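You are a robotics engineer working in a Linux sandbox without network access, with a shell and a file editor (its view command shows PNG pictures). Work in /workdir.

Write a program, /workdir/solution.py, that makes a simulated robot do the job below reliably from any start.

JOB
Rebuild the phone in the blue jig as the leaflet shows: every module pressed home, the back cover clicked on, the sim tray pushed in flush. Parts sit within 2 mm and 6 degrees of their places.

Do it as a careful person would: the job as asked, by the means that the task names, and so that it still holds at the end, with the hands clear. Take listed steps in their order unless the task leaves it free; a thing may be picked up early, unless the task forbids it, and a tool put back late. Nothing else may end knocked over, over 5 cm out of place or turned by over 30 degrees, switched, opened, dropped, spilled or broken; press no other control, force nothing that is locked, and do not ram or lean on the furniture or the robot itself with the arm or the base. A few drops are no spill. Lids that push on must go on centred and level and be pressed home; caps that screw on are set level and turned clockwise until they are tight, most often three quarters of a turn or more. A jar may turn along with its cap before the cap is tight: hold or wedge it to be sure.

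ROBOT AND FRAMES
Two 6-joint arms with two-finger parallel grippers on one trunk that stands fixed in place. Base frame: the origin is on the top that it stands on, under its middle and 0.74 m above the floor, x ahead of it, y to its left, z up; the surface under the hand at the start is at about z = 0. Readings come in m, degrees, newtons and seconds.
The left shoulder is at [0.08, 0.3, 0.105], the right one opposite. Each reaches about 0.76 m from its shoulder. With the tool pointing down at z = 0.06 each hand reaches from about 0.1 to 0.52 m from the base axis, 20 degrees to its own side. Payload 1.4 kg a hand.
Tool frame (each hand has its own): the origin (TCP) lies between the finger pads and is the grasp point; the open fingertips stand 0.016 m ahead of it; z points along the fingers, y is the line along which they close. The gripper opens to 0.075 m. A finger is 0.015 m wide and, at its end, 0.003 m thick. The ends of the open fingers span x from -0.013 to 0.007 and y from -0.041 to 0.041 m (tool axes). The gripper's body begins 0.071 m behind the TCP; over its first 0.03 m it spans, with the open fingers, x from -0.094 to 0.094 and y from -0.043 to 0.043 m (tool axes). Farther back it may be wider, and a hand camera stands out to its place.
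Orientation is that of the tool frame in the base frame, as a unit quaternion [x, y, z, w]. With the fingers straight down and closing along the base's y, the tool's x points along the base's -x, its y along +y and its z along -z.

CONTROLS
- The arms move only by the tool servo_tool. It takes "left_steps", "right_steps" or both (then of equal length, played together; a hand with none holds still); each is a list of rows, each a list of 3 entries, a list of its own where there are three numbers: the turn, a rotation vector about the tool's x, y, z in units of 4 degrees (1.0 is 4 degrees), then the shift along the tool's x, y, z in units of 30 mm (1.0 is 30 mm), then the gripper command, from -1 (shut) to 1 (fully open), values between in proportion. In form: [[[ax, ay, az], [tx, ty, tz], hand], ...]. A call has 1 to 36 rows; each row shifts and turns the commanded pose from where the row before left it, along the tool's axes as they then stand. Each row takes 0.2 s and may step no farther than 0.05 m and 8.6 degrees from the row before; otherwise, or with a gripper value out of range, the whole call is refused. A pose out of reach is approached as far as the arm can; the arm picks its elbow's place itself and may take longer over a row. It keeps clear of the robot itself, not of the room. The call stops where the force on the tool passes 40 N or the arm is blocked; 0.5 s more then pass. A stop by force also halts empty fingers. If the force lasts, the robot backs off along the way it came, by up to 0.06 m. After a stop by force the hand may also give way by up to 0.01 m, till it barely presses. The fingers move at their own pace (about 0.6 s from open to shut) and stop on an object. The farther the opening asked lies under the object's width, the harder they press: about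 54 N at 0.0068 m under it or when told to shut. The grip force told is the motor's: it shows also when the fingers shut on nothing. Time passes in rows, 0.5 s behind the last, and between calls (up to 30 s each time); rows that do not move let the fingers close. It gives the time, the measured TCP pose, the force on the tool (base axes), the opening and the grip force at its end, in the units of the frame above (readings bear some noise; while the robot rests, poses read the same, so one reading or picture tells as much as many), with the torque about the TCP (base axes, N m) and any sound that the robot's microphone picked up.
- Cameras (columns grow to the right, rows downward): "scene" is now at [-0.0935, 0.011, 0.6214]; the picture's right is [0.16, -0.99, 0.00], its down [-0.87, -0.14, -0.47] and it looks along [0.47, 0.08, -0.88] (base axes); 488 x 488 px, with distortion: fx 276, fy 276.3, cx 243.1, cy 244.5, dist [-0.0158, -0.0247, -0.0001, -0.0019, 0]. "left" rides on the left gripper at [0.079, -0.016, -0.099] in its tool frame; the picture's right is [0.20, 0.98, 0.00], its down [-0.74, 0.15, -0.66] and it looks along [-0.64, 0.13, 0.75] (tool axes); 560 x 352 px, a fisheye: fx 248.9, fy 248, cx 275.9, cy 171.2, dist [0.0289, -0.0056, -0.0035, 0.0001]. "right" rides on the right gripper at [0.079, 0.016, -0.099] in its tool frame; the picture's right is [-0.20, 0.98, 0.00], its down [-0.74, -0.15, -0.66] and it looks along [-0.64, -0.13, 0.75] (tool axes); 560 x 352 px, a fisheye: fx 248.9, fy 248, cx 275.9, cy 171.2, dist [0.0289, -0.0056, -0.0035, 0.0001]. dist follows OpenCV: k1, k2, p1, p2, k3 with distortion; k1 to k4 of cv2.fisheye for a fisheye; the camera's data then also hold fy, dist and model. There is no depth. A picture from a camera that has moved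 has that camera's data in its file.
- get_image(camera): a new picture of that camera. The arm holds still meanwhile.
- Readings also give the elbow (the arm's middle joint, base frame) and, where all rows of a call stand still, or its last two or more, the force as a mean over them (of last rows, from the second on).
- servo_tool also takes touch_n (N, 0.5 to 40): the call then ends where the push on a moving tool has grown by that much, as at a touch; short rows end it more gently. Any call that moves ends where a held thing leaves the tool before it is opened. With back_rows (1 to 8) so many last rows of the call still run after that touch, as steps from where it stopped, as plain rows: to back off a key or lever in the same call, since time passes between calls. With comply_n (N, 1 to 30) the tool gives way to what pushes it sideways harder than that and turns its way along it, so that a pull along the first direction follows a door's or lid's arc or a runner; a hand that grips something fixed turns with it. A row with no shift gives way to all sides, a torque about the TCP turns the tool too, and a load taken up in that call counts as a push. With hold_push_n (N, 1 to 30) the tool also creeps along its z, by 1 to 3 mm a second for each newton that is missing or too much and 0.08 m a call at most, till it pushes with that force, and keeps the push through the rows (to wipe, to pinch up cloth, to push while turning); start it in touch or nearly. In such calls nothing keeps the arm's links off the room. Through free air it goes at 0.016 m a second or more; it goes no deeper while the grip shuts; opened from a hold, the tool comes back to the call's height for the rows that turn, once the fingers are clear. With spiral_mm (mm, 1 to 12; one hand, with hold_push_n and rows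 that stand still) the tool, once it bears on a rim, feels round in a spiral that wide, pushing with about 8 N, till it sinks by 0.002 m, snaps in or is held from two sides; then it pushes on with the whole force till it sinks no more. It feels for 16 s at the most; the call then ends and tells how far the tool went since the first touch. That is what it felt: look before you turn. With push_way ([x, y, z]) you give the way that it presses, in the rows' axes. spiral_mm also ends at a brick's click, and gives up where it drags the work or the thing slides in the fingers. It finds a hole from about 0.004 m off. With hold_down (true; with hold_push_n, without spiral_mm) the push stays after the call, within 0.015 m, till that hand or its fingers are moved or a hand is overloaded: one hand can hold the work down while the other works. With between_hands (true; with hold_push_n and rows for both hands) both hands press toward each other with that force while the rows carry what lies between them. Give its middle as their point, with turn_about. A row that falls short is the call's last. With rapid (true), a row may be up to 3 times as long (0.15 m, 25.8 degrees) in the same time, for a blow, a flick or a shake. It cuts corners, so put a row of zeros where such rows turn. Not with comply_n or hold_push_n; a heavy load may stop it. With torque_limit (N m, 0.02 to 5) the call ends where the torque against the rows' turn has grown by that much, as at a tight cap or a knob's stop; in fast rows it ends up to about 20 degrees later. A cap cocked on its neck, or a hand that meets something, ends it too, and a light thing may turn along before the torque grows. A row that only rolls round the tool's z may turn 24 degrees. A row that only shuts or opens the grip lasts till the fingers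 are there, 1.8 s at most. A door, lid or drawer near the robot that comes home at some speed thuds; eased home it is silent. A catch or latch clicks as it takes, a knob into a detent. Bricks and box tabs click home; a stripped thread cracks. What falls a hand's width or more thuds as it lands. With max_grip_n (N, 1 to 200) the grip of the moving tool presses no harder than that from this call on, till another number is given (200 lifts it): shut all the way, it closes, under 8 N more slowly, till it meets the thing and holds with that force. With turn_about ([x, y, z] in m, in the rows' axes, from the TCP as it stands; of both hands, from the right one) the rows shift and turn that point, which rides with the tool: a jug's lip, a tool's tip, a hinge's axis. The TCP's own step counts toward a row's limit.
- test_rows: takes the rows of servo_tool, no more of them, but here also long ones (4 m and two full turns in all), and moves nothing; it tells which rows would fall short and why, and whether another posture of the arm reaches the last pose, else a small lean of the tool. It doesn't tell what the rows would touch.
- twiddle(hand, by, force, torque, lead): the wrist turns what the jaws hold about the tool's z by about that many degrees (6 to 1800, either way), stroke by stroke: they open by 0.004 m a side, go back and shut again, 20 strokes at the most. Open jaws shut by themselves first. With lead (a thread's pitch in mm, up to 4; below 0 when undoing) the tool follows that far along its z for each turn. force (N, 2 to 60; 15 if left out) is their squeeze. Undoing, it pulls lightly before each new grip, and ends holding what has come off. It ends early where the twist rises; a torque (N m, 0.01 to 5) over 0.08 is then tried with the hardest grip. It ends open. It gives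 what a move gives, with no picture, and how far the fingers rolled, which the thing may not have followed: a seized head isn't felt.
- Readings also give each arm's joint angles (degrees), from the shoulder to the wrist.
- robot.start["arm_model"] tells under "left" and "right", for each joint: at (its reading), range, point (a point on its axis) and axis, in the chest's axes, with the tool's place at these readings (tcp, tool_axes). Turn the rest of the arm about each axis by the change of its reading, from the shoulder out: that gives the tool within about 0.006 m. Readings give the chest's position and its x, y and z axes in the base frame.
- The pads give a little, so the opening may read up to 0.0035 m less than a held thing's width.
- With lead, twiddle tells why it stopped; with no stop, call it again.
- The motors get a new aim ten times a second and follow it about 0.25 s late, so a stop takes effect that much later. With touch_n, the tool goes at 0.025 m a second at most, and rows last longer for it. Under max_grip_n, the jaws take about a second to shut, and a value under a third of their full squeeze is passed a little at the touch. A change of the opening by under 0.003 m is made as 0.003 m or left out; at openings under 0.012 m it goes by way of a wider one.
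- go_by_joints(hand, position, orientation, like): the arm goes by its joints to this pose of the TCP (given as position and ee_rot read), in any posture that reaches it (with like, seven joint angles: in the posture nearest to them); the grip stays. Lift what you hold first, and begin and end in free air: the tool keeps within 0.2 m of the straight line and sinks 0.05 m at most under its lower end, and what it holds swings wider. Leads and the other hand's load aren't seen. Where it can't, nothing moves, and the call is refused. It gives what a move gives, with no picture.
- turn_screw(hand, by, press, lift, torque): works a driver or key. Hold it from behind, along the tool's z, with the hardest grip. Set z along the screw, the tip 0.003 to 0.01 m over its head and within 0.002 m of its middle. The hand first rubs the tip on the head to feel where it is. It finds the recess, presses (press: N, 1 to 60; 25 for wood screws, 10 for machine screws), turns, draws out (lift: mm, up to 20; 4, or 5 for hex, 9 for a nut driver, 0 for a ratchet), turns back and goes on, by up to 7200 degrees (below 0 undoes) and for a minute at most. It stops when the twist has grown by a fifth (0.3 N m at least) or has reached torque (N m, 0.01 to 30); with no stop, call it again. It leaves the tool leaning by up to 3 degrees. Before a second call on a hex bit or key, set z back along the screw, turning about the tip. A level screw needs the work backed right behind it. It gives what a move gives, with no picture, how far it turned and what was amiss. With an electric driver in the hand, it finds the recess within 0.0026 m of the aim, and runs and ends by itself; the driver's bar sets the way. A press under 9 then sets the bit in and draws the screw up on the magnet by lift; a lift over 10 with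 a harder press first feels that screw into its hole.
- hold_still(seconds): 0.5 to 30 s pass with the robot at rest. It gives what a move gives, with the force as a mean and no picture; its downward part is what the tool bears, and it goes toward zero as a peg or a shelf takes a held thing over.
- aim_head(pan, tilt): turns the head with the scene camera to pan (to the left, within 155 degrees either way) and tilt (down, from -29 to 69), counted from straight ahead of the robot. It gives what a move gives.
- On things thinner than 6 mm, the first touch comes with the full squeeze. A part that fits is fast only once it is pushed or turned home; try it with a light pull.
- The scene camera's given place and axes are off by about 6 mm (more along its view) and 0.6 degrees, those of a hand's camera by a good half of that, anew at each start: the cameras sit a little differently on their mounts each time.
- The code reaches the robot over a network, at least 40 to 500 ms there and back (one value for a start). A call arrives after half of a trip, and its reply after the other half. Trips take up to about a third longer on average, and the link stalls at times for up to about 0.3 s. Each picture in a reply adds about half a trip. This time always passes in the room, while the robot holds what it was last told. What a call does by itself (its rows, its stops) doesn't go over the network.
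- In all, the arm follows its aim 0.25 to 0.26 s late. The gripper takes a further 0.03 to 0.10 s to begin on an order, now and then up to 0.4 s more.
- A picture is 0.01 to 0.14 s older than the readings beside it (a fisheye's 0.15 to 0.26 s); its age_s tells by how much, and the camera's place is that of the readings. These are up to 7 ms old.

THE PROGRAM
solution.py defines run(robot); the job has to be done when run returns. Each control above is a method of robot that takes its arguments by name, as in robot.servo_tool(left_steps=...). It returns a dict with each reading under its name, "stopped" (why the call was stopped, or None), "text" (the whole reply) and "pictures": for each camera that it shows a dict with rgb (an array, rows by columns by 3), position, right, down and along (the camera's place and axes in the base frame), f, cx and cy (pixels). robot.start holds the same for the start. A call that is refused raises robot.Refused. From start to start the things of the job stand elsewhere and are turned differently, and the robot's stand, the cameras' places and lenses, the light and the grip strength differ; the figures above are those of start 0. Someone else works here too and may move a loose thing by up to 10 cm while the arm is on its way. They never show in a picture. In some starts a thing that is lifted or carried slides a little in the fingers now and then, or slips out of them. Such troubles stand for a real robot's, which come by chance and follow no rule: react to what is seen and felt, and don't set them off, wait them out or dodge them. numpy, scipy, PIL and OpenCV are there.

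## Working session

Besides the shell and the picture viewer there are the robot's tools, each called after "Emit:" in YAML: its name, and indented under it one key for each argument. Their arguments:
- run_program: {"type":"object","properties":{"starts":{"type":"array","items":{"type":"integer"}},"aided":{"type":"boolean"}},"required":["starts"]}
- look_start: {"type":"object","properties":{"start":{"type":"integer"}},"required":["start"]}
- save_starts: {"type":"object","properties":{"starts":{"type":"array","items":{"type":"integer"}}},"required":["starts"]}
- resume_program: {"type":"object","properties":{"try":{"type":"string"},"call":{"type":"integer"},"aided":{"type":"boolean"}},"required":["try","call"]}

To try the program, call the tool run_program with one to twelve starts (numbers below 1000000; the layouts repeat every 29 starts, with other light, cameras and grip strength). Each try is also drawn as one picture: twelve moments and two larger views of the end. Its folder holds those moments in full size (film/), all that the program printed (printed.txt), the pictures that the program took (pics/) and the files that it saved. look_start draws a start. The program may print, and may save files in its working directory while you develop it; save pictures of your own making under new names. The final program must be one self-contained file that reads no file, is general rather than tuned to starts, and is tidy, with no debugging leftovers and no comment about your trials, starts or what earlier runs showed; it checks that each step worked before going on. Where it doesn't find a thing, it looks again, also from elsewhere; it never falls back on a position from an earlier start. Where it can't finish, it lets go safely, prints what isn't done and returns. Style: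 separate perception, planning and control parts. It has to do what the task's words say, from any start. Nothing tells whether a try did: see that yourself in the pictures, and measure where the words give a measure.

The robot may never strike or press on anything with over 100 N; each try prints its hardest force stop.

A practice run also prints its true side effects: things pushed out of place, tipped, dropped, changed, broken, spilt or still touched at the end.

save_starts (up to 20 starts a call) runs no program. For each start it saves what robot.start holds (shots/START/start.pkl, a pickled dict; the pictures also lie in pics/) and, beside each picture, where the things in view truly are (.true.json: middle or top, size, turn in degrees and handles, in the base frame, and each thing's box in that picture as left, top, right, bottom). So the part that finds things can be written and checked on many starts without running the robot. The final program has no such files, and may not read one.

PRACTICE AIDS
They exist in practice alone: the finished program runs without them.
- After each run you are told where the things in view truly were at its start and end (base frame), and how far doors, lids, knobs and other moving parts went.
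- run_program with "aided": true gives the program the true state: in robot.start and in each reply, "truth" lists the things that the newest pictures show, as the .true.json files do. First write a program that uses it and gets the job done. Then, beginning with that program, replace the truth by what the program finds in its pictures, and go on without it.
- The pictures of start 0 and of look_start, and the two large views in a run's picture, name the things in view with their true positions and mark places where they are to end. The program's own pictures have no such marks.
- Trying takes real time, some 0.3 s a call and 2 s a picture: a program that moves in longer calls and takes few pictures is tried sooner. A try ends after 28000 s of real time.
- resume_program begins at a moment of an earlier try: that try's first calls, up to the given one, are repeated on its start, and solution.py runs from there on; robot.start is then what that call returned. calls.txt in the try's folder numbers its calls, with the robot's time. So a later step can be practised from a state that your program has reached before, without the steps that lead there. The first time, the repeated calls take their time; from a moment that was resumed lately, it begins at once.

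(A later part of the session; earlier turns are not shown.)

```bash
cd /workdir && cat src/i_job.py
```

```text
# ----------------------------------------------------------------------------
# Control: the steps of the job.
# ----------------------------------------------------------------------------

ATTEMPTS = 8
LIKELY, CERTAIN = 0.75, 1.15  # scores of a search
GRIP_FORCE = 15.0
RUN_UP = 24.0
SNAPPING = np.outer((9, 15, 21, 27, 33), (0, 0, -1))
SEATING = np.outer((10, 20), (0, 0, -1))
RUBBING = np.array([(0, 0, -1), (0, -1, -1), (1, 0, -1), (-1, 0, -1), (0, 1, -1), (0, 0, -1)])


class Job:
    def __init__(self, robot):
        start = robot.start
        self.robot = robot
        self.estimate = Estimate({side: Chain(start["arm_model"][side], start["chest position"]) for side in ("left", "right")})
        self.scene = Scene(robot, self.estimate)
        self.hands = {side: Hand(robot, side, self.estimate) for side in self.estimate.chains}
        self.busy = None
        self.grasp = self.taken_from = None
        self.tried = {part: [] for part in LEAFLET_ORDER}
        self.mishaps = (Trouble, robot.Refused, ValueError, LookupError, cv2.error)

    # Getting about

    def seat(self, part):
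        return self.estimate.place("jig") @ flat_pose(*part.seat)

    def take_turn(self, side=None):
        """Clear the other hand, or both, out of the way."""
        if self.busy not in (side, None):
            self.travel(self.hands[self.busy], PARKING[self.busy])
        self.busy = side
        return self.hands.get(side)

    def travel(self, hand, goal, opening=None):
        """Up, over and down to a goal, the higher the more of the hand or of its load hangs below the tips."""
        loads = [carry(where.pose, part.skin) for part, where in self.scene.parts.items() if where.holder == hand.side]
        lowest = max(overhang(tip, points) for tip in (hand.tip, goal) for points in (GRIPPER_BODY, *loads))
        height = TRAVEL_HEIGHT + max(lowest - 7, 0)
        if hand.tip[2, 3] < height - 12:
            hand.move(at_height(hand.tip, height), pace=10)
        route = [at_height(tip, height) for tip in (hand.tip, goal) if tip[2, 3] < height - 3]
        hand.move(*route, goal, opening=opening)

    def align(self, hand, goal, look, tolerance, tries=4):
        """Move and look in turns until the hand is at a goal, which the looks may shift."""
        for _ in range(tries):
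            hand.settle(goal(), np.multiply(tolerance, 0.8))
            look()
            if np.less(hand.miss(goal()), tolerance).all():
                return True
        return False

    def reachable(self, side, tips):
        """Whether a hand can come down to all of these poses, with some room to spare."""
        hand, route = self.take_turn(side), []
        for tip in tips:
            inward = hand.chain.points[0] - tip[:3, 3]
            above = at_height(tip, max(TRAVEL_HEIGHT, tip[2, 3]))
            route += [above, pose((*(6 * inward[:2] / np.linalg.norm(inward[:2])), -3)) @ tip, above]
        return hand.can_reach(*route)

    def first_reachable(self, tips):
        """The first of some poses in the jig's frame that a hand can come up to from the slot's side, and that hand."""
        for tip, side in product(tips, sorted(self.hands, key=lambda side: side != self.busy)):
            route = [self.estimate.place("jig") @ pose((-out, 0, 0)) @ tip for out in (RUN_UP, 0)]
            if strain(self.scene, side, [route])[0] < np.inf and self.reachable(side, route[:1]):
                return self.hands[side], tip
        raise Trouble("no hand gets at the phone from the slot's side")

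    # Looking

    def begin(self):
        """Lift the hands over whatever stands near them, and get to know them and the table."""
        for side, hand in self.hands.items():
            hand.move(pose((*(hand.tip - PARKING[side])[:2, 3], 0)) @ PARKING[side], PARKING[side], opening=WIDEST)
            first = self.robot.start["pictures"][side]["rgb"].astype(np.float32)
            if not (self.scene.calibrate(hand, first) or self.scene.calibrate(hand, hand.picture())):
                raise Trouble(f"the {side} camera does not show its fingers")
        self.survey()

    def survey(self):
        """With the hands away, find the large things on the table, if need be with the head turned."""
        self.take_turn()
        in_use = {"jig", *(where.holder for where in self.scene.parts.values() if where.holder in FIXTURES or not where.astray)}
        picture = self.scene.overview()
        missing = self.scene.survey(picture, [name for name in (*FIXTURES, BACK_COVER.name) if name in in_use])
        for turn in (20, -20):
            missing = missing and self.scene.survey(self.scene.overview(turn), missing)
        self.scene.chart(picture)
        never_seen = [name for name in FIXTURES if name not in self.scene.from_afar]
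        if never_seen:
            raise Trouble(f"the {never_seen[0]} is nowhere to be seen")

    def look(self, hand, fixture, part=None, freedom=None):
        """Make sure of a fixture. Returns a part's pose on its holder, or None if it does not show there."""
        for _ in range(2):
            sighting = self.scene.look(hand, fixture, part, freedom)
            if sighting.fixture:
                return sighting.part
        raise Trouble(f"the {fixture} is not where it was")

    def watch_part(self, hand, part):
        """See that a part lies where it is thought to, and follow it if it has shifted."""
        where = self.scene.parts[part]
        seen = self.look(hand, where.holder, part, ASTRAY if where.astray else LYING)
        if seen is None:
            raise Trouble(f"the {part.name} is not where it was")
        self.scene.follow(part, seen, hand.camera[:3, 3])

    def watch_load(self, hand, part):
        """Look at the jig, and follow the held part if it has slid in the fingers."""
        seen = self.look(hand, "jig", part, abs(np.kron(np.eye(2), self.scene.parts[part].pose[:3, :3].T)) @ HELD)
        if seen is not None:
            self.scene.follow_slide(part, seen, inverse(hand.mount)[:3, 3])

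    def visits(self, centre, height):
        """Bring a camera to one view of a place after another."""
        for side, tip in viewpoints(self.scene, centre, height):
            if self.reachable(side, [tip]):
                self.travel(self.hands[side], tip, WIDEST)
                yield self.hands[side]

    def confirm(self, part, guess):
        """Look closely at what may be a part, until it is clear how it lies. Returns a score and its pose."""
        centre, views, guesses, best = (guess @ part.centre)[:3, 3], [], [guess], (0, guess)
        for hand in islice(self.visits(centre, TRAVEL_HEIGHT), 4):
            views.append(View(self.scene, hand, part))
            guesses += [place for _, place in views[-1].candidates(centre, 10 + part.size.max() / 2)[:3]]
            best, *others = verdicts(views, guesses)
            rival = max([0.6] + [score for score, place in others if not alike(part, place, best[1], 8, 30)])
            log("confirm", [(round(a, 2), (b @ part.centre)[:3, 3].round(), round(yaw_of(b)), round(tilt_of(b))) for a, b in [best, *others][:5]])
            if (best[0] - rival) * len(views) > 0.45 or len(views) > 1 and best[0] < 0.5:
                break
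        return best

    def find(self, part, centre):
        """Search for a part around a place from several sides, and then farther off."""
        examined, best = [], (0, None)
        around = [carry(flat_pose(*centre, turn), (SEARCH_RADIUS, 0, 0)) for turn in range(0, 360, 45)]
        for middle, count in [(centre, 4)] + [(middle, 1) for middle in around]:
            for hand in islice(self.visits(middle, SEARCH_HEIGHT), count):
                candidates = View(self.scene, hand, part).candidates(middle, SEARCH_RADIUS)
                log("search", [(round(a, 2), (b @ part.centre)[:3, 3].round(), round(yaw_of(b)), round(tilt_of(b))) for a, b in candidates[:5]])
                for score, guess in candidates[:3]:
                    spot = (guess @ part.centre)[:3, 3]
                    if score > LIKELY and all(np.linalg.norm(spot - other) > 8 for other in examined):
                        examined.append(spot)
                        best = best_first([best, self.confirm(part, guess)])[0]
                        if best[0] > CERTAIN:
                            return self.scene.note(part, best[1])
            if best[0] > LIKELY:
                return self.scene.note(part, best[1])
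        raise Trouble(f"the {part.name} is nowhere to be seen")

    # Taking and setting down

    def choose(self, part, places):
        """The best grasp with which a hand can take a part at the first place and bring it to the others."""
        relief = self.scene.relief(part)
        ways = sorted(grasps(self.scene, part, places), key=lambda way: way.cost + sum(map(way.likeness, self.tried[part])))
        for grasp in islice(filter(None, (with_room(way, places[0], relief) for way in ways)), 14):
            if self.reachable(grasp.side, [place @ grasp.pose for place in places]):
                return grasp
        return None

    def pick(self, part, grasp):
        hand = self.take_turn(grasp.side)

        def goal():
            return self.scene.place_of(part) @ grasp.pose

        def look():
            self.watch_part(hand, part)

        self.travel(hand, at_height(goal(), TRAVEL_HEIGHT), grasp.opening)
        look()
        self.tried[part].append(grasp)
        hand.move(at_height(goal(), carry(self.scene.place_of(part), part.skin)[:, 2].max() + 6))
        look()
        self.align(hand, goal, look, (0.9, 0.6))
        if grasp.spare < 1:
            hand.move(raised(goal(), -2), pace=2, free=False)
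        self.grasp, self.taken_from = grasp, self.scene.place_of(part)
        if not hand.close_on(grasp.width, GRIP_FORCE):
            hand.grip(grasp.opening)
            raise Trouble(f"the fingers missed the {part.name}")
        self.tried[part].pop()
        off = twist_of(inverse(goal()) @ hand.tip) * (1, 0, grasp.spare >= 1, 0, 1, 0)
        log("held off", off)
        self.scene.parts[part] = Whereabouts(hand.side, inverse(grasp.pose @ pose(off[:3], off[3:])))
        hand.move(raised(hand.tip, 12), pace=6)

    def set_down(self, part, place):
        """Lay the held part down at a place."""
        hand, held = self.hands[self.grasp.side], self.scene.parts[part].pose
        self.travel(hand, raised(place, 8) @ inverse(held))
        hand.move(raised(place, -2) @ inverse(held), pace=2, free=False)
        self.scene.note(part, at_height(hand.tip @ held, place[2, 3]))
        hand.grip(self.grasp.opening, ease=1)
        hand.move(hand.tip @ pose((0, 0, -20)), pace=8)

    def shift(self, part, grasp, place):
        """Take a part and lay it down elsewhere."""
        self.pick(part, grasp)
        self.tried[part].append(grasp)
        self.set_down(part, place)

    def stop_over(self, part, seat):
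        """Move a part to a place from which a hand can bring it to its seat. Returns whether there is one."""
        here = self.scene.place_of(part)
        for place in stopovers(self.scene, part, here, seat)[:8]:
            grasp = self.choose(part, [place, seat]) and self.choose(part, [here, place])
            if grasp:
                self.shift(part, grasp, place)
                return True
        return False

    def turn_over(self, part, seat):
        """Take a part however it lies, turn it toward face up, let it go at a free place and see how it has landed."""
        for grasp, tip in islice(turnovers(self.scene, part, self.tried[part], seat[:3, 3]), 24):
            if self.reachable(grasp.side, [self.scene.place_of(part) @ grasp.pose, raised(tip, TRAVEL_HEIGHT), tip]):
                log("TURN", grasp.side, grasp.kind, twist_of(grasp.pose), grasp.spare, "tip", tip[:3, 3], tip[:3, 2], "tilt", tilt_of(tip @ inverse(grasp.pose)))
                self.shift(part, grasp, tip @ inverse(grasp.pose))
                return self.find(part, tip[:3, 3] * (1, 1, 0))
        raise Trouble(f"no hand can take the {part.name} where it lies")

    def fetch(self, part):
        """Take a part so that it can be put in. If it does not lie well for that, lay it anew first."""
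        for _ in range(ATTEMPTS):
            here, seat = self.scene.place_of(part), self.seat(part)
            if part is SIM_TRAY:
                seat = seat @ pose((-part.size[0] - 10, 0, 0))
            grasp = tilt_of(here) < 25 and self.choose(part, [here, seat])
            if grasp:
                return self.pick(part, grasp)
            if not (tilt_of(here) < 25 and self.stop_over(part, seat)):
                self.turn_over(part, seat)
        raise Trouble(f"the {part.name} does not come to lie face up")

    # Building in

    def stance(self, part):
        """A hand and a pose from which to work on a part that is in the phone."""
        for grasp in grasps(self.scene, part, [self.seat(part)])[:14]:
            if self.reachable(grasp.side, [self.seat(part) @ grasp.pose]):
                return grasp
        raise Trouble(f"no hand gets at the {part.name}'s seat")

    def lay_in(self, part):
        """Let the held part go just over its seat."""
        hand, where = self.take_turn(self.grasp.side), self.scene.parts[part]

        def goal(height):
            return raised(self.seat(part), height) @ inverse(where.pose)

        def look():
            self.watch_load(hand, part)

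        def drop():
            return release_height(part, self.grasp, goal(0), self.scene.relief(part))

        self.travel(hand, at_height(goal(0), TRAVEL_HEIGHT - 5))
        look()
        hover = max(drop() + 1.5, RIM + 3.5 - part.seat[2])
        hand.move(goal(hover + 2))
        self.align(hand, lambda: goal(hover), look, (0.9, 1.6), 2)
        height = drop()
        log("drop", height, "hover", hover)
        if not any(self.align(hand, lambda: goal(height), look, tolerance) for tolerance in ((0.5, 1.25), (0.9, 1.5))):
            raise Trouble(f"the {part.name} does not come to rest over its seat")
        log("release", hand.tip[:3, 3] - goal(height)[:3, 3])
        hand.grip(self.grasp.width + LETTING_GO)
        self.scene.parts[part] = Whereabouts("jig", raised(flat_pose(*part.seat), PROUD * part.snaps))
        hand.move(raised(hand.tip, 12), pace=6)
        seen = self.look(hand, "jig", part, LANDED)
        if seen is not None and not alike(part, seen, self.scene.parts[part].pose, 3, 15):
            raise Trouble(f"the {part.name} has landed beside its seat")

    def press(self, part, grasp=None):
        """Press a part home with the shut fingers. Rubbing it to and fro takes it off a pocket's edge.
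        It is home when it snaps; without a snap, when it is felt and seen to lie in its seat."""
        grasp = grasp or self.stance(part)
        hand, seated = self.take_turn(grasp.side), flat_pose(*part.seat)
        self.scene.parts[part] = Whereabouts("jig", seated)
        tip = pressing_pose(seated @ grasp.pose, part.seat, self.scene.solids_of("jig"))

        def goal(height):
            return raised(self.estimate.place("jig") @ tip, height)

        if hand.miss(goal(0))[0] > 15:
            self.travel(hand, goal(15))
        hand.move(goal(8), opening=0)
        if hand.opening > 2:
            hand.grip(0)
        self.align(hand, lambda: goal(4.5), lambda: self.look(hand, "jig"), (0.9, 1.5))
        hand.move(goal(-2), pace=3, free=False)
        log("touch", (hand.tip - goal(0))[:3, 3])
        sideways = 4 if part.size.max() < 20 else 6
        for attempt in range(3):
            if attempt or not part.snaps:
                hand.push(RUBBING * (sideways, sideways, 6) @ self.estimate.place("jig")[:3, :3].T)
            snapped = hand.push(SNAPPING if part.snaps else SEATING, until="snap")
            height = hand.tip[2, 3] - goal(0)[2, 3]
            log("after", (hand.tip - goal(0))[:3, 3], snapped)
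            if snapped or height < (-2 if part.snaps else 1.1):
                break
        hand.move(raised(hand.tip, 15), pace=8)
        if not snapped:
            hand.grip(grasp.opening)
            seen = self.look(hand, "jig", part, LANDED)
            in_place = not part.snaps if seen is None else alike(part, seen, seated, 2, 8)
            if not (in_place and -2 < height < 1.4):
                raise Trouble(f"the {part.name} does not go home")
        return snapped

    def insert(self, part):
        """Put the held tray's inner end into its slot. It is aimed high, since a blocked end slides down."""
        hand, where = self.take_turn(self.grasp.side), self.scene.parts[part]

        def goal(out, height):
            return self.seat(part) @ pose((-part.size[0] - out, 0, height)) @ inverse(where.pose)

        def look():
            self.watch_load(hand, part)

        def depth():
            return (inverse(self.seat(part)) @ hand.tip @ where.pose)[0, 3] + part.size[0]

        def enters(height):
            self.align(hand, lambda: goal(5, height), look, (0.5, 0.6))
            for out in range(2, -21, -3):
                hand.move(goal(out, height if out > -5 else 0.4), pace=2, free=False)
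                log("insert", out, (hand.tip - goal(out, 0))[:3, 3])
                if depth() > 14.5 or depth() + out < -4.2:
                    break
            return depth() > 8 and hand.miss(goal(0, 0))[1] < 2.2

        self.travel(hand, goal(14, 2))
        look()
        if not any(enters(height) for height in (1, 1.8, 1.4, 2.5, 0.3, 1.8)):
            hand.move(goal(14, 2), pace=6)
            raise Trouble(f"the {part.name} does not go into its slot")
        self.scene.parts[part] = Whereabouts("jig", flat_pose(*part.seat) @ pose((depth() - part.size[0], 0, 0)))
        hand.grip(self.grasp.width + LETTING_GO)
        hand.move(pose(-24 * self.seat(part)[:3, 0]) @ hand.tip, pace=6)
        if self.look(hand, "jig", part, SLIDING) is None:
            raise Trouble(f"the {part.name} has not stayed in its slot")

    def is_flush(self, part):
        """Look from above whether the tray still sticks out."""
        hand, tip = self.first_reachable(overlooking_poses(flat_pose(*part.seat)))
        self.travel(hand, self.estimate.place("jig") @ tip, WIDEST)
        self.look(hand, "jig")
        return not self.scene.sticks_out(hand, part)

    def push_flush(self, part):
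        """Push the tray in with the shut fingers until it is seen to be flush. They rise a little
        as they push, since pressing the tray down would lever the phone out of the jig."""
        for height, force in ((0, 10), (2, 16), (3.5, 16), (3, 24)):
            hand, tip = self.first_reachable(pushing_poses(flat_pose(*part.seat)))

            def goal(out):
                return self.estimate.place("jig") @ pose((-out, 0, height - out / 15)) @ tip

            if np.less(hand.miss(goal(RUN_UP)), (30, 15)).all():
                hand.move(goal(RUN_UP), opening=0)
            else:
                self.travel(hand, goal(RUN_UP), 0)
            self.align(hand, lambda: goal(RUN_UP - 3), lambda: self.look(hand, "jig"), (1, 1))
            for out in (15, 9, 3, -2):
                hand.move(goal(out), pace=2, free=False)
            hand.push(np.outer((force / 2, force), self.seat(part)[:3, 0]))
            log("pushed", (hand.tip - goal(0))[:3, 3])
            hand.move(goal(15), pace=6)
            if self.is_flush(part):
                return
        raise Trouble(f"the {part.name} does not go in flush")

    def build_in(self, part):
        """Do whatever is left to do for a part, from where it is now."""
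        def on_its_seat():
            where, shift = self.scene.parts[part], np.array([20, 2.5]) if part is SIM_TRAY else 2.5
            return where.holder == "jig" and (abs(where.pose[:2, 3] - part.seat[:2]) < shift).all() and \
                abs(wrap(yaw_of(where.pose), part.symmetry)) < 8 and tilt_of(where.pose) < 20 and where.pose[2, 3] > part.seat[2] - 3

        if self.scene.parts[part].holder not in self.hands and not on_its_seat():
            self.fetch(part)
        held = self.scene.parts[part].holder in self.hands
        if held:
            (self.insert if part is SIM_TRAY else self.lay_in)(part)
        if part is SIM_TRAY:
            self.push_flush(part)
        else:
            self.press(part, self.grasp if held else None)

    def recover(self, part):
        """After a mishap, find out anew where the part and everything else is.
        A part that is still in the hand is put back unless its grasp deserves another try."""
        hand = self.hands.get(self.scene.parts[part].holder)
        if hand and not hand.close_on(self.grasp.width, GRIP_FORCE):
            self.scene.note(part, flat_pose(*hand.tip[:2, 3]), ())
            hand.grip(self.grasp.width + LETTING_GO)
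        elif hand and self.grasp in self.tried[part]:
            self.set_down(part, self.taken_from)
        elif hand:
            self.tried[part].append(self.grasp)
        self.survey()
        where = self.scene.parts[part]
        if where.holder not in self.hands and (part is not SIM_TRAY or where.holder != "jig" or where.astray):
            self.find(part, self.scene.place_of(part)[:3, 3])

    def fit_in(self, part, lost=False):
        for attempt in range(ATTEMPTS):
            try:
                if attempt or lost:
                    self.recover(part)
                return self.build_in(part)
            except self.mishaps as trouble:
                print(f"Trouble with the {part.name}: {trouble}")
                log("TROUBLE", part.name, trouble)
        raise Trouble(f"the {part.name} is still not in after {ATTEMPTS} attempts")

    def mend(self, parts):
        """If a part has been heard to pop out and not to snap back, press the parts once more, the latest first."""
        sounds = [hand.sounds.pop() for hand in self.hands.values() for _ in list(hand.sounds)]
        if "pop" in sounds and sounds.count("snap") - sounds.count("pop") < parts[-1].snaps:
            for part in [BACK_COVER] if BACK_COVER in parts else parts[::-1]:
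                try:
                    if part.snaps and self.press(part):
                        break
                except self.mishaps as trouble:
                    print(f"Trouble in pressing the {part.name} again: {trouble}")

    def is_seated(self, part):
        """Whether a part shows in its seat, from one side or another."""
        for hand in islice(self.visits(self.seat(part)[:3, 3], TRAVEL_HEIGHT), 3):
            seen = self.scene.look(hand, "jig", part, LANDED).part
            if seen is not None and alike(part, seen, flat_pose(*part.seat), 2, 8):
                return True
        return False

    def inspect(self, parts):
        """See that the parts which nothing holds are still in their seats, and put back any that is not."""
        for part in parts:
            if not part.snaps and not self.is_seated(part):
                self.fit_in(part, lost=True)

    def retire(self):
        """Put back what is still in a hand, and take the hands away."""
        for _ in range(3):
            try:
                for part, where in list(self.scene.parts.items()):
                    if where.holder in self.hands:
                        self.set_down(part, self.taken_from)
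                return self.take_turn()
            except self.mishaps as trouble:
                print(f"Trouble in taking the hands away: {trouble}")


def run(robot):
    job, done = Job(robot), []
    try:
        job.begin()
        for part in LEAFLET_ORDER:
            if part is BACK_COVER:
                job.inspect(done)
            job.fit_in(part)
            done.append(part)
            job.mend(done)
    except job.mishaps as trouble:
        print(f"Stopped, because {trouble}.")
        print("Not built in:", ", ".join(part.name for part in LEAFLET_ORDER[len(done):]))
    job.retire()
```

```bash
cd /workdir && cat src/a_geometry.py src/b_models.py
```

```text
from dataclasses import dataclass, replace
from itertools import islice, product

import cv2
import numpy as np
import scipy.sparse as sparse
from scipy.optimize import least_squares
from scipy.spatial import ConvexHull
from scipy.spatial.transform import Rotation


# ----------------------------------------------------------------------------
# Geometry. Lengths are in mm, angles in degrees, poses are 4 x 4 matrices.
# ----------------------------------------------------------------------------

def pose(shift=(0, 0, 0), turn=(0, 0, 0)):
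    """Pose from a shift and a rotation vector."""
    result = np.eye(4)
    result[:3, :3] = Rotation.from_rotvec(turn, degrees=True).as_matrix()
    result[:3, 3] = shift
    return result


def flat_pose(x, y, z=0.0, yaw=0.0):
    return pose((x, y, z), (0, 0, yaw))


def hand_pose(point, yaw, pitch=0.0):
    """Fingers down at a point. At yaw 0 they close along y and the camera looks toward +x;
    a positive pitch leans the fingers the way the camera looks."""
    return flat_pose(*point, yaw) @ pose(turn=(0, 180 - pitch, 0))


def inverse(frame):
    result = np.eye(4)
    result[:3, :3] = frame[:3, :3].T
    result[:3, 3] = -frame[:3, :3].T @ frame[:3, 3]
    return result


def carry(frame, points):
    return np.asarray(points, float) @ frame[:3, :3].T + frame[:3, 3]


def turn_of(frame):
    return Rotation.from_matrix(frame[..., :3, :3]).as_rotvec(degrees=True)


def twist_of(frame):
    """Shift and rotation vector of a pose, as six numbers."""
    return np.r_[frame[:3, 3], turn_of(frame)]


def yaw_of(frame):
    return np.degrees(np.arctan2(frame[1, 0] - frame[0, 1], frame[0, 0] + frame[1, 1]))


def tilt_of(frame):
    return np.degrees(np.arccos(np.clip(frame[2, 2], -1, 1)))


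def raised(frame, height):
    return pose((0, 0, height)) @ frame


def at_height(frame, height):
    return raised(frame, height - frame[2, 3])


def wrap(angle, period=360.0):
    return (angle + period / 2) % period - period / 2


class Solid:
    """A convex piece of a model: the hull of some points, in one colour.
    With a `floor` colour it is a hollow in the pieces listed before it."""

    def __init__(self, points, colour, floor=None):
        points = np.asarray(points, float)
        planes = ConvexHull(points).equations
        planes = planes[np.unique(planes.round(5) + 0.0, axis=0, return_index=True)[1]]
        self.points, self.colour, self.floor = points, colour, floor
        self.normals, self.offsets = planes[:, :3], -planes[:, 3]
        low, high = points.min(0), points.max(0)
        steps = [np.linspace(a, b, 2 + int((b - a) / 20)) for a, b in zip(low, high)]
        self.cage = np.stack(np.meshgrid(*steps), -1).reshape(-1, 3)


def prism(outline, z0, z1, colour):
    return Solid([(x, y, z) for x, y in outline for z in (z0, z1)], colour)


def rounded(size_x, size_y, radius, steps=4):
    """Outline of a rectangle with round corners, counter-clockwise."""
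    outline = []
    for quarter, (sx, sy) in enumerate([(1, 1), (-1, 1), (-1, -1), (1, -1)]):
        for angle in np.radians(90 * quarter + np.linspace(0, 90, steps if radius else 1)):
            outline.append((sx * (size_x / 2 - radius) + radius * np.cos(angle),
                            sy * (size_y / 2 - radius) + radius * np.sin(angle)))
    return np.array(outline)


def box(x, y, size_x, size_y, z0, z1, colour, radius=0.0):
    return prism(rounded(size_x, size_y, radius) + (x, y), z0, z1, colour)


def span(x0, x1, y0, y1, z0, z1, colour):
    return box((x0 + x1) / 2, (y0 + y1) / 2, abs(x1 - x0), abs(y1 - y0), z0, z1, colour)


def disc(x, y, diameter, z0, z1, colour):
    angles = np.radians(np.arange(0, 360, 22.5))
    radius = 1.013 * diameter / 2
    return prism(np.c_[x + radius * np.cos(angles), y + radius * np.sin(angles)], z0, z1, colour)


def ring(outer, inner, z0, z1, colour):
    """The wall between two outlines with equally many points."""
    return [prism([outer[i - 1], outer[i], inner[i], inner[i - 1]], z0, z1, colour)
            for i in range(len(outer))]


def moved(solids, frame):
    return [Solid(carry(frame, solid.points), solid.colour, solid.floor) for solid in solids]


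def surface(solids, places):
    """Height of the solids' top over level places."""
    heights, (x, y) = np.zeros(len(places)), np.array(places.T, order="C")
    for solid in solids:
        low, high = solid.cage[0], solid.cage[-1]
        near = np.flatnonzero((x > low[0]) & (x < high[0]) & (y > low[1]) & (y < high[1]))
        if len(near) == 0:
            continue
        gaps, slopes = solid.offsets - places[near] @ solid.normals[:, :2].T, solid.normals[:, 2]
        levels = gaps / np.where(abs(slopes) < 1e-6, 1e-6, slopes)
        top, bottom = levels[:, slopes > -1e-6].min(1), levels[:, slopes <= -1e-6].max(1)
        changed = (top > bottom) & (top > heights[near])
        heights[near[changed]] = (top if solid.floor is None else np.minimum(bottom, heights[near]))[changed]
    return heights


# ----------------------------------------------------------------------------
# Models of the things. Each has its origin in the middle of its underside and,
# once built in, its axes along the jig's: y toward the phone's camera end.
# ----------------------------------------------------------------------------

COLOURS = {
    "table": (185, 150, 100), "finger": (62, 60, 58), "blue": (55, 125, 215), "pad": (62, 62, 62),
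    "screw": (205, 205, 205), "case": (165, 165, 165), "deck": (150, 152, 156), "rib": (62, 62, 64),
    "slot": (15, 15, 15), "pink": (200, 155, 170), "post": (170, 130, 140), "green": (40, 125, 70),
    "navy": (70, 95, 170), "chip": (65, 65, 68), "die": (100, 100, 108), "gold": (220, 175, 60),
    "steel": (200, 200, 202), "copper": (215, 125, 65), "white": (225, 225, 215), "black": (55, 55, 55),
    "red": (190, 55, 50), "glass": (50, 52, 65), "yellow": (240, 200, 60), "orange": (230, 140, 40),
    "teal": (65, 165, 160),
}

POST_TOP = 14.0
DECK = 28.0
RIM = 30.0
POCKETS = [  # middle, size and floor
    (-5.5, -12.3, 43.5, 47.9, 25.4), (0, -57.1, 54.2, 12.1, 25.4), (-14, -43.7, 26.3, 12.7, 25.4),
    (6.4, -43.7, 12.7, 12.7, 25.5), (18.6, 55.1, 14.7, 14.4, 24.6), (1.9, 55.1, 13.4, 13.3, 25.1),
    (-16.6, 55, 18.2, 11.2, 25.2)]


def jig_solids():
    solids = [box(0, 0, 83.5, 180.2, 0, 5.7, "blue"), box(0, 0, 51.9, 144.5, 5.7, 22, "pad")]
    for a in (1, -1):
        solids.append(span(-16, 16, 66.6 * a, 72.2 * a, 5.7, 26.9, "blue"))
        for b in (1, -1):
            solids += [disc(34.2 * a, 82.4 * b, 5.6, 5.7, 7.5, "screw"),
                       span(30.6 * a, 36.1 * a, 44.2 * b, 58.2 * b, 5.7, 26.9, "blue")]
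    outer, inner = rounded(56.75, 128.75, 3.75, 3), rounded(55, 127, 2.85, 3)
    solids += [box(0, 0, 60, 132, 22.4, DECK - 0.07, "case", 5.4), prism(inner, 26, DECK, "deck")]
    for x, y, size_x, size_y, _ in POCKETS:
        low, high = rounded(size_x, size_y, 0) + (x, y), rounded(size_x + 2.15, size_y + 2.15, 0) + (x, y)
        solids.append(Solid([(*p, DECK - 0.7) for p in low] + [(*p, DECK + 0.02) for p in high], "rib", "deck"))
    for x, y, size_x, size_y, floor in POCKETS:
        solids.append(Solid(box(x, y, size_x, size_y, floor, DECK - 0.68, "rib").points, "rib", "deck"))
    solids += ring(outer, inner, 25, RIM, "rib")
    solids += [box(0, y, 55.2, 1.24, 27, 29.05, "rib") for y in (46.35, 12.2)]
    return solids + [span(-30.03, -29, 20.7, 37.5, 25.2, 27.15, "slot")]


def finger_solids(opening, margin=0.0):
    """Both fingers in the tip's axes: the tool's, moved to the middle of the fingertips' edge."""
    sections = [(-0.8, -6, 6, -0.14, 2.7), (-27.3, -30.7, 5.7, 0.83, 7.66), (-67.7, -56.7, 6, 3.3, 24.4)]
    corners = [[(x, 0.5065 * opening + y, z + margin) for x in (back - margin, front + margin)
                for y in (inner - margin, outer + margin)] for z, back, front, inner, outer in sections]
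    return [Solid(np.array(lower + upper) * (1, side, 1), "finger")
            for side in (1, -1) for lower, upper in zip(corners, corners[1:])]


TIP_IN_TOOL = pose((-0.8, 0, 16.5))
TIP_LENGTH = 12.0
WIDEST = 75.0
PALM = [span(-30, 9, -80, 80, -96, -62, "finger")]
GRIPPER_BODY = np.array([*product((-94, -47, 47, 94), (-43, 0, 43), (-87.5, -117.5)), *product((-10,), (-85, 85), (-70,)),
                         *product((-50, 50), (-45, 45), (-160, -210))])


def hand_outline(opening):
    return np.vstack([GRIPPER_BODY, *(solid.points for solid in finger_solids(opening))])


@dataclass
class Grip:
    """A way to hold a part: the hand's yaws, the place of the fingertips' middle,
    the part's width there, and the pitches that the hand may have, best first."""
    yaws: tuple
    point: tuple
    width: float
    pitches: tuple = (0, 5, -5, 10, -10, 15, -15, 20, -20)


ACROSS_X, ACROSS_Y = (90, -90), (0, 180)


@dataclass(eq=False)
class Part:
    """`grips` are listed best first. `post` is its stand's place and size on its rest.
    It looks the same after a turn by `symmetry`, and its underside is `hollow` so deep.
    `lies` are the poses in which it can lie on a level top: face up, face down, and on its sides."""
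    name: str
    solids: list
    rest: str
    post: tuple
    seat: tuple
    grips: list
    snaps: bool = True
    symmetry: float = 360.0
    hollow: float = 0.0

    def __post_init__(self):
        self.size = np.ptp(np.vstack([solid.points for solid in self.solids]), axis=0)
        self.top = self.height((0, 0))
        half = self.size[:2] / 2 - 0.6
        grid = np.stack(np.meshgrid(*[np.linspace(-end, end, 2 + int(end)) for end in half]), -1).reshape(-1, 2)
        tops = surface(self.solids, grid)
        sole = self.hollow * (abs(grid) < half - 0.1).all(1)
        self.skin = np.vstack([np.c_[grid, sole][tops > 0], np.c_[grid, tops][tops > 0]])
        self.centre = pose((0, 0, self.size[2] / 2))
        sides = [(90, 0, 0), (0, 90, 0), (-90, 0, 0), (0, -90, 0)][:int(np.ceil(self.symmetry / 90))]
        self.lies = []
        for turn in [(0, 0, 0), (180, 0, 0)] + sides:
            height = abs(pose(turn=turn)[2, :3]) @ self.size
            if height < 7 * self.size[2]:
                self.lies.append(pose((0, 0, height / 2), turn) @ inverse(self.centre))

    def height(self, place):
        return surface(self.solids, np.array([place[:2]], float))[0]


def both_ways(size_x, size_y, z):
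    return [Grip(ACROSS_Y, (0, 0, z), size_y), Grip(ACROSS_X, (0, 0, z), size_x)]


def shield_solids(size_x, size_y, height, colour, holes):
    inside = Solid(box(0, 0, size_x - 1.6, size_y - 1.6, -0.02, 2, colour).points, colour, colour)
    return [box(0, 0, size_x, size_y, 0, height, colour, 1.5), inside] + [
        box(*hole, 1.1, 1.1, 2.2, height + 0.03, "black") for hole in holes]


def camera_solids(side, barrel, glass, colour):
    return [box(0, 0, side, side, 0, 5.1, "steel"), disc(0, 0, barrel, 1, 7.8, colour), disc(0, 0, glass, 1, 7.9, "glass")]


PORT_BOARD = Part(
    "port board",
    [box(0, 0, 53.7, 11.5, 0, 1.35, "navy"), box(22.3, 2.2, 7.6, 6.3, 0.5, 2.3, "gold"),
     box(11, 0, 6, 7.9, 0.5, 4.3, "chip"), box(0, -1.5, 8.4, 7.4, 0.5, 4.2, "steel"),
     box(-17.1, 0, 11.9, 7.9, 0.5, 4.3, "chip")],
    "module rest", (-45.1, -42.1, 34.6, 7.6, 14), (0, -57.1, 25.4),
    [Grip(ACROSS_Y, (0, 0, -1.4), 11.5), Grip(ACROSS_Y, (-17.1, 0, 1.4), 7.9), Grip(ACROSS_Y, (13, 0, 1.4), 7.9)])
MAIN_BOARD = Part(
    "main board",
    [box(0, 0, 53.7, 32.1, 0, 1.6, "green"), box(-10, 0, 23, 19, 1, 3.65, "chip"), box(-10, 0, 12.1, 12.2, 1, 3.75, "die"),
     box(15, 8, 13.8, 9.9, 1, 3.55, "chip"), box(22.3, -11.2, 6.6, 6, 1, 1.9, "gold")],
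    "board rest", (-45, 30, 39.5, 20.5, 14.3), (0, 29.3, DECK), both_ways(53.7, 32, -1.2) + [Grip(ACROSS_Y, (-10, 0, 1.6), 19)])
RADIO_SHIELD = Part(
    "radio shield", shield_solids(16.8, 12.9, 2.8, "copper", [(-4, 0), (4, 0)]),
    "board rest", (60.1, -40.1, 10.4, 7.4, 16), (15, 37.3, 29.5), both_ways(17, 13, 0), symmetry=180, hollow=2)
SHIELD_PLATE = Part(
    "shield plate", shield_solids(26.1, 22.1, 3, "steel", product((-8, 0, 8), (-6, 6))),
    "board rest", (-55, -28.2, 17.2, 14.5, 16), (-10, 29.3, 29.5), both_ways(26, 22, 0), symmetry=180, hollow=2)
EARPIECE = Part(
    "earpiece", [box(0, 0, 17.1, 9.9, 0, 6, "white", 0.8), box(0, 0, 12.8, 4.8, 1, 6.05, "chip")],
    "board rest", (60.2, -2.1, 11.4, 7.2, 14), (-16.6, 55, 25.2), both_ways(17, 10, 3), snaps=False, symmetry=180)
SMALL_CAMERA = Part(
    "small camera", camera_solids(11.5, 10.1, 5.75, "red"),
    "board rest", (60.2, 36, 7.7, 7.9, 14), (1.9, 55.1, 25.1), both_ways(11.5, 11.5, 2.3), symmetry=90)
LARGE_CAMERA = Part(
    "large camera", camera_solids(12.5, 10.9, 6.7, "black"),
    "board rest", (18, 36, 8.6, 8.3, 14), (18.6, 55.1, 24.6), both_ways(12.5, 12.5, 2.3), symmetry=90)
MOTOR = Part(
    "vibration motor", [disc(0, 0, 11.3, 0, 5.7, "gold"), disc(0, 0, 7, 1, 5.8, "chip")],
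    "module rest", (14.1, -2, 7.6, 7.5, 14), (6.4, -43.7, 25.5), both_ways(11.3, 11.3, 2.7), snaps=False, symmetry=0.1)
LOUDSPEAKER = Part(
    "loudspeaker", [box(0, 0, 25.7, 11.9, 0, 6.4, "black", 1), box(0, 0, 18.3, 8.3, 1, 6.5, "steel")],
    "module rest", (14.1, -42.1, 17.8, 7.7, 14), (-14, -43.7, 25.4), both_ways(25.7, 12, 3.2), symmetry=180)
BATTERY = Part(
    "battery", [box(0, 0, 42.5, 47.2, 0, 5.95, "chip"), span(-21.2, 21.2, 17.4, 23.65, 5, 6, "yellow")],
    "module rest", (-46.1, 24.2, 28, 33, 14), (-5.5, -12.3, 25.4), both_ways(42.5, 47, 2.8)[::-1], snaps=False)
LINK_STRIP = Part(
    "link strip",
    [box(0, 0, 8.4, 76, 0, 2.25, "orange")] + [box(0, y, 7.9, 7.7, 2.25, 4.6, "steel") for y in (-34.2, 34.2)],
    "module rest", (60.3, 4, 5.4, 47.4, 14), (22.3, -18, 28.1),
    [Grip(ACROSS_X, (0, y, -0.5), 8.4) for y in (0, -18, 18, -32, 32)], symmetry=180)
BACK_COVER = Part(
    "back cover",
    [box(0, 0, 59.5, 132, 0, 7.6, "teal", 5.7), box(10.6, 54.7, 33.8, 18.2, 1, 7.7, "black", 4.7),
     disc(18.9, 54.7, 12.1, 1, 7.8, "steel"), disc(2.5, 54.7, 10.8, 1, 7.8, "steel"),
     disc(18.9, 54.7, 9.4, 1, 7.85, "glass"), disc(2.5, 54.7, 8.35, 1, 7.85, "glass")],
    None, None, (0, 0, DECK), [Grip(ACROSS_X, (0, y, 2.5), 60) for y in (0, -25, 25)], hollow=5)
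SIM_TRAY = Part(
    "sim tray",
    [span(-12.6, 15.1, -8.05, 8.05, 0, 1.45, "steel"), span(-15.1, -12.6, -8, 8, 0, 1.75, "teal"),
     span(-8, 7.8, -5.5, 5.5, 0.5, 1.55, "white"), span(-2.8, 6.3, -3.85, 3.85, 0.5, 1.6, "gold")],
    "board rest", (2, -28.2, 19.8, 11.5, 14), (-15, 29.1, 25.1),
    [Grip((0,), (-10, 0, -3.2), 16, (30, 25, 35)), Grip((0,), (-12.5, 0, -2.4), 16, (20, 15)),
     Grip((0,), (-14.5, 0, -1.4), 16, (10, 5, 0))], snaps=False)

LEAFLET_ORDER = [PORT_BOARD, MAIN_BOARD, RADIO_SHIELD, SHIELD_PLATE, EARPIECE, SMALL_CAMERA, LARGE_CAMERA,
                 LOUDSPEAKER, MOTOR, BATTERY, LINK_STRIP, BACK_COVER, SIM_TRAY]


def rest_solids(name):
    return [box(0, 0, 170, 120, 0, 6, "pink")] + [
        box(*part.post[:4], 6, part.post[4], "post") for part in LEAFLET_ORDER if part.rest == name]


FIXTURES = {"jig": jig_solids(), "board rest": rest_solids("board rest"), "module rest": rest_solids("module rest")}
```

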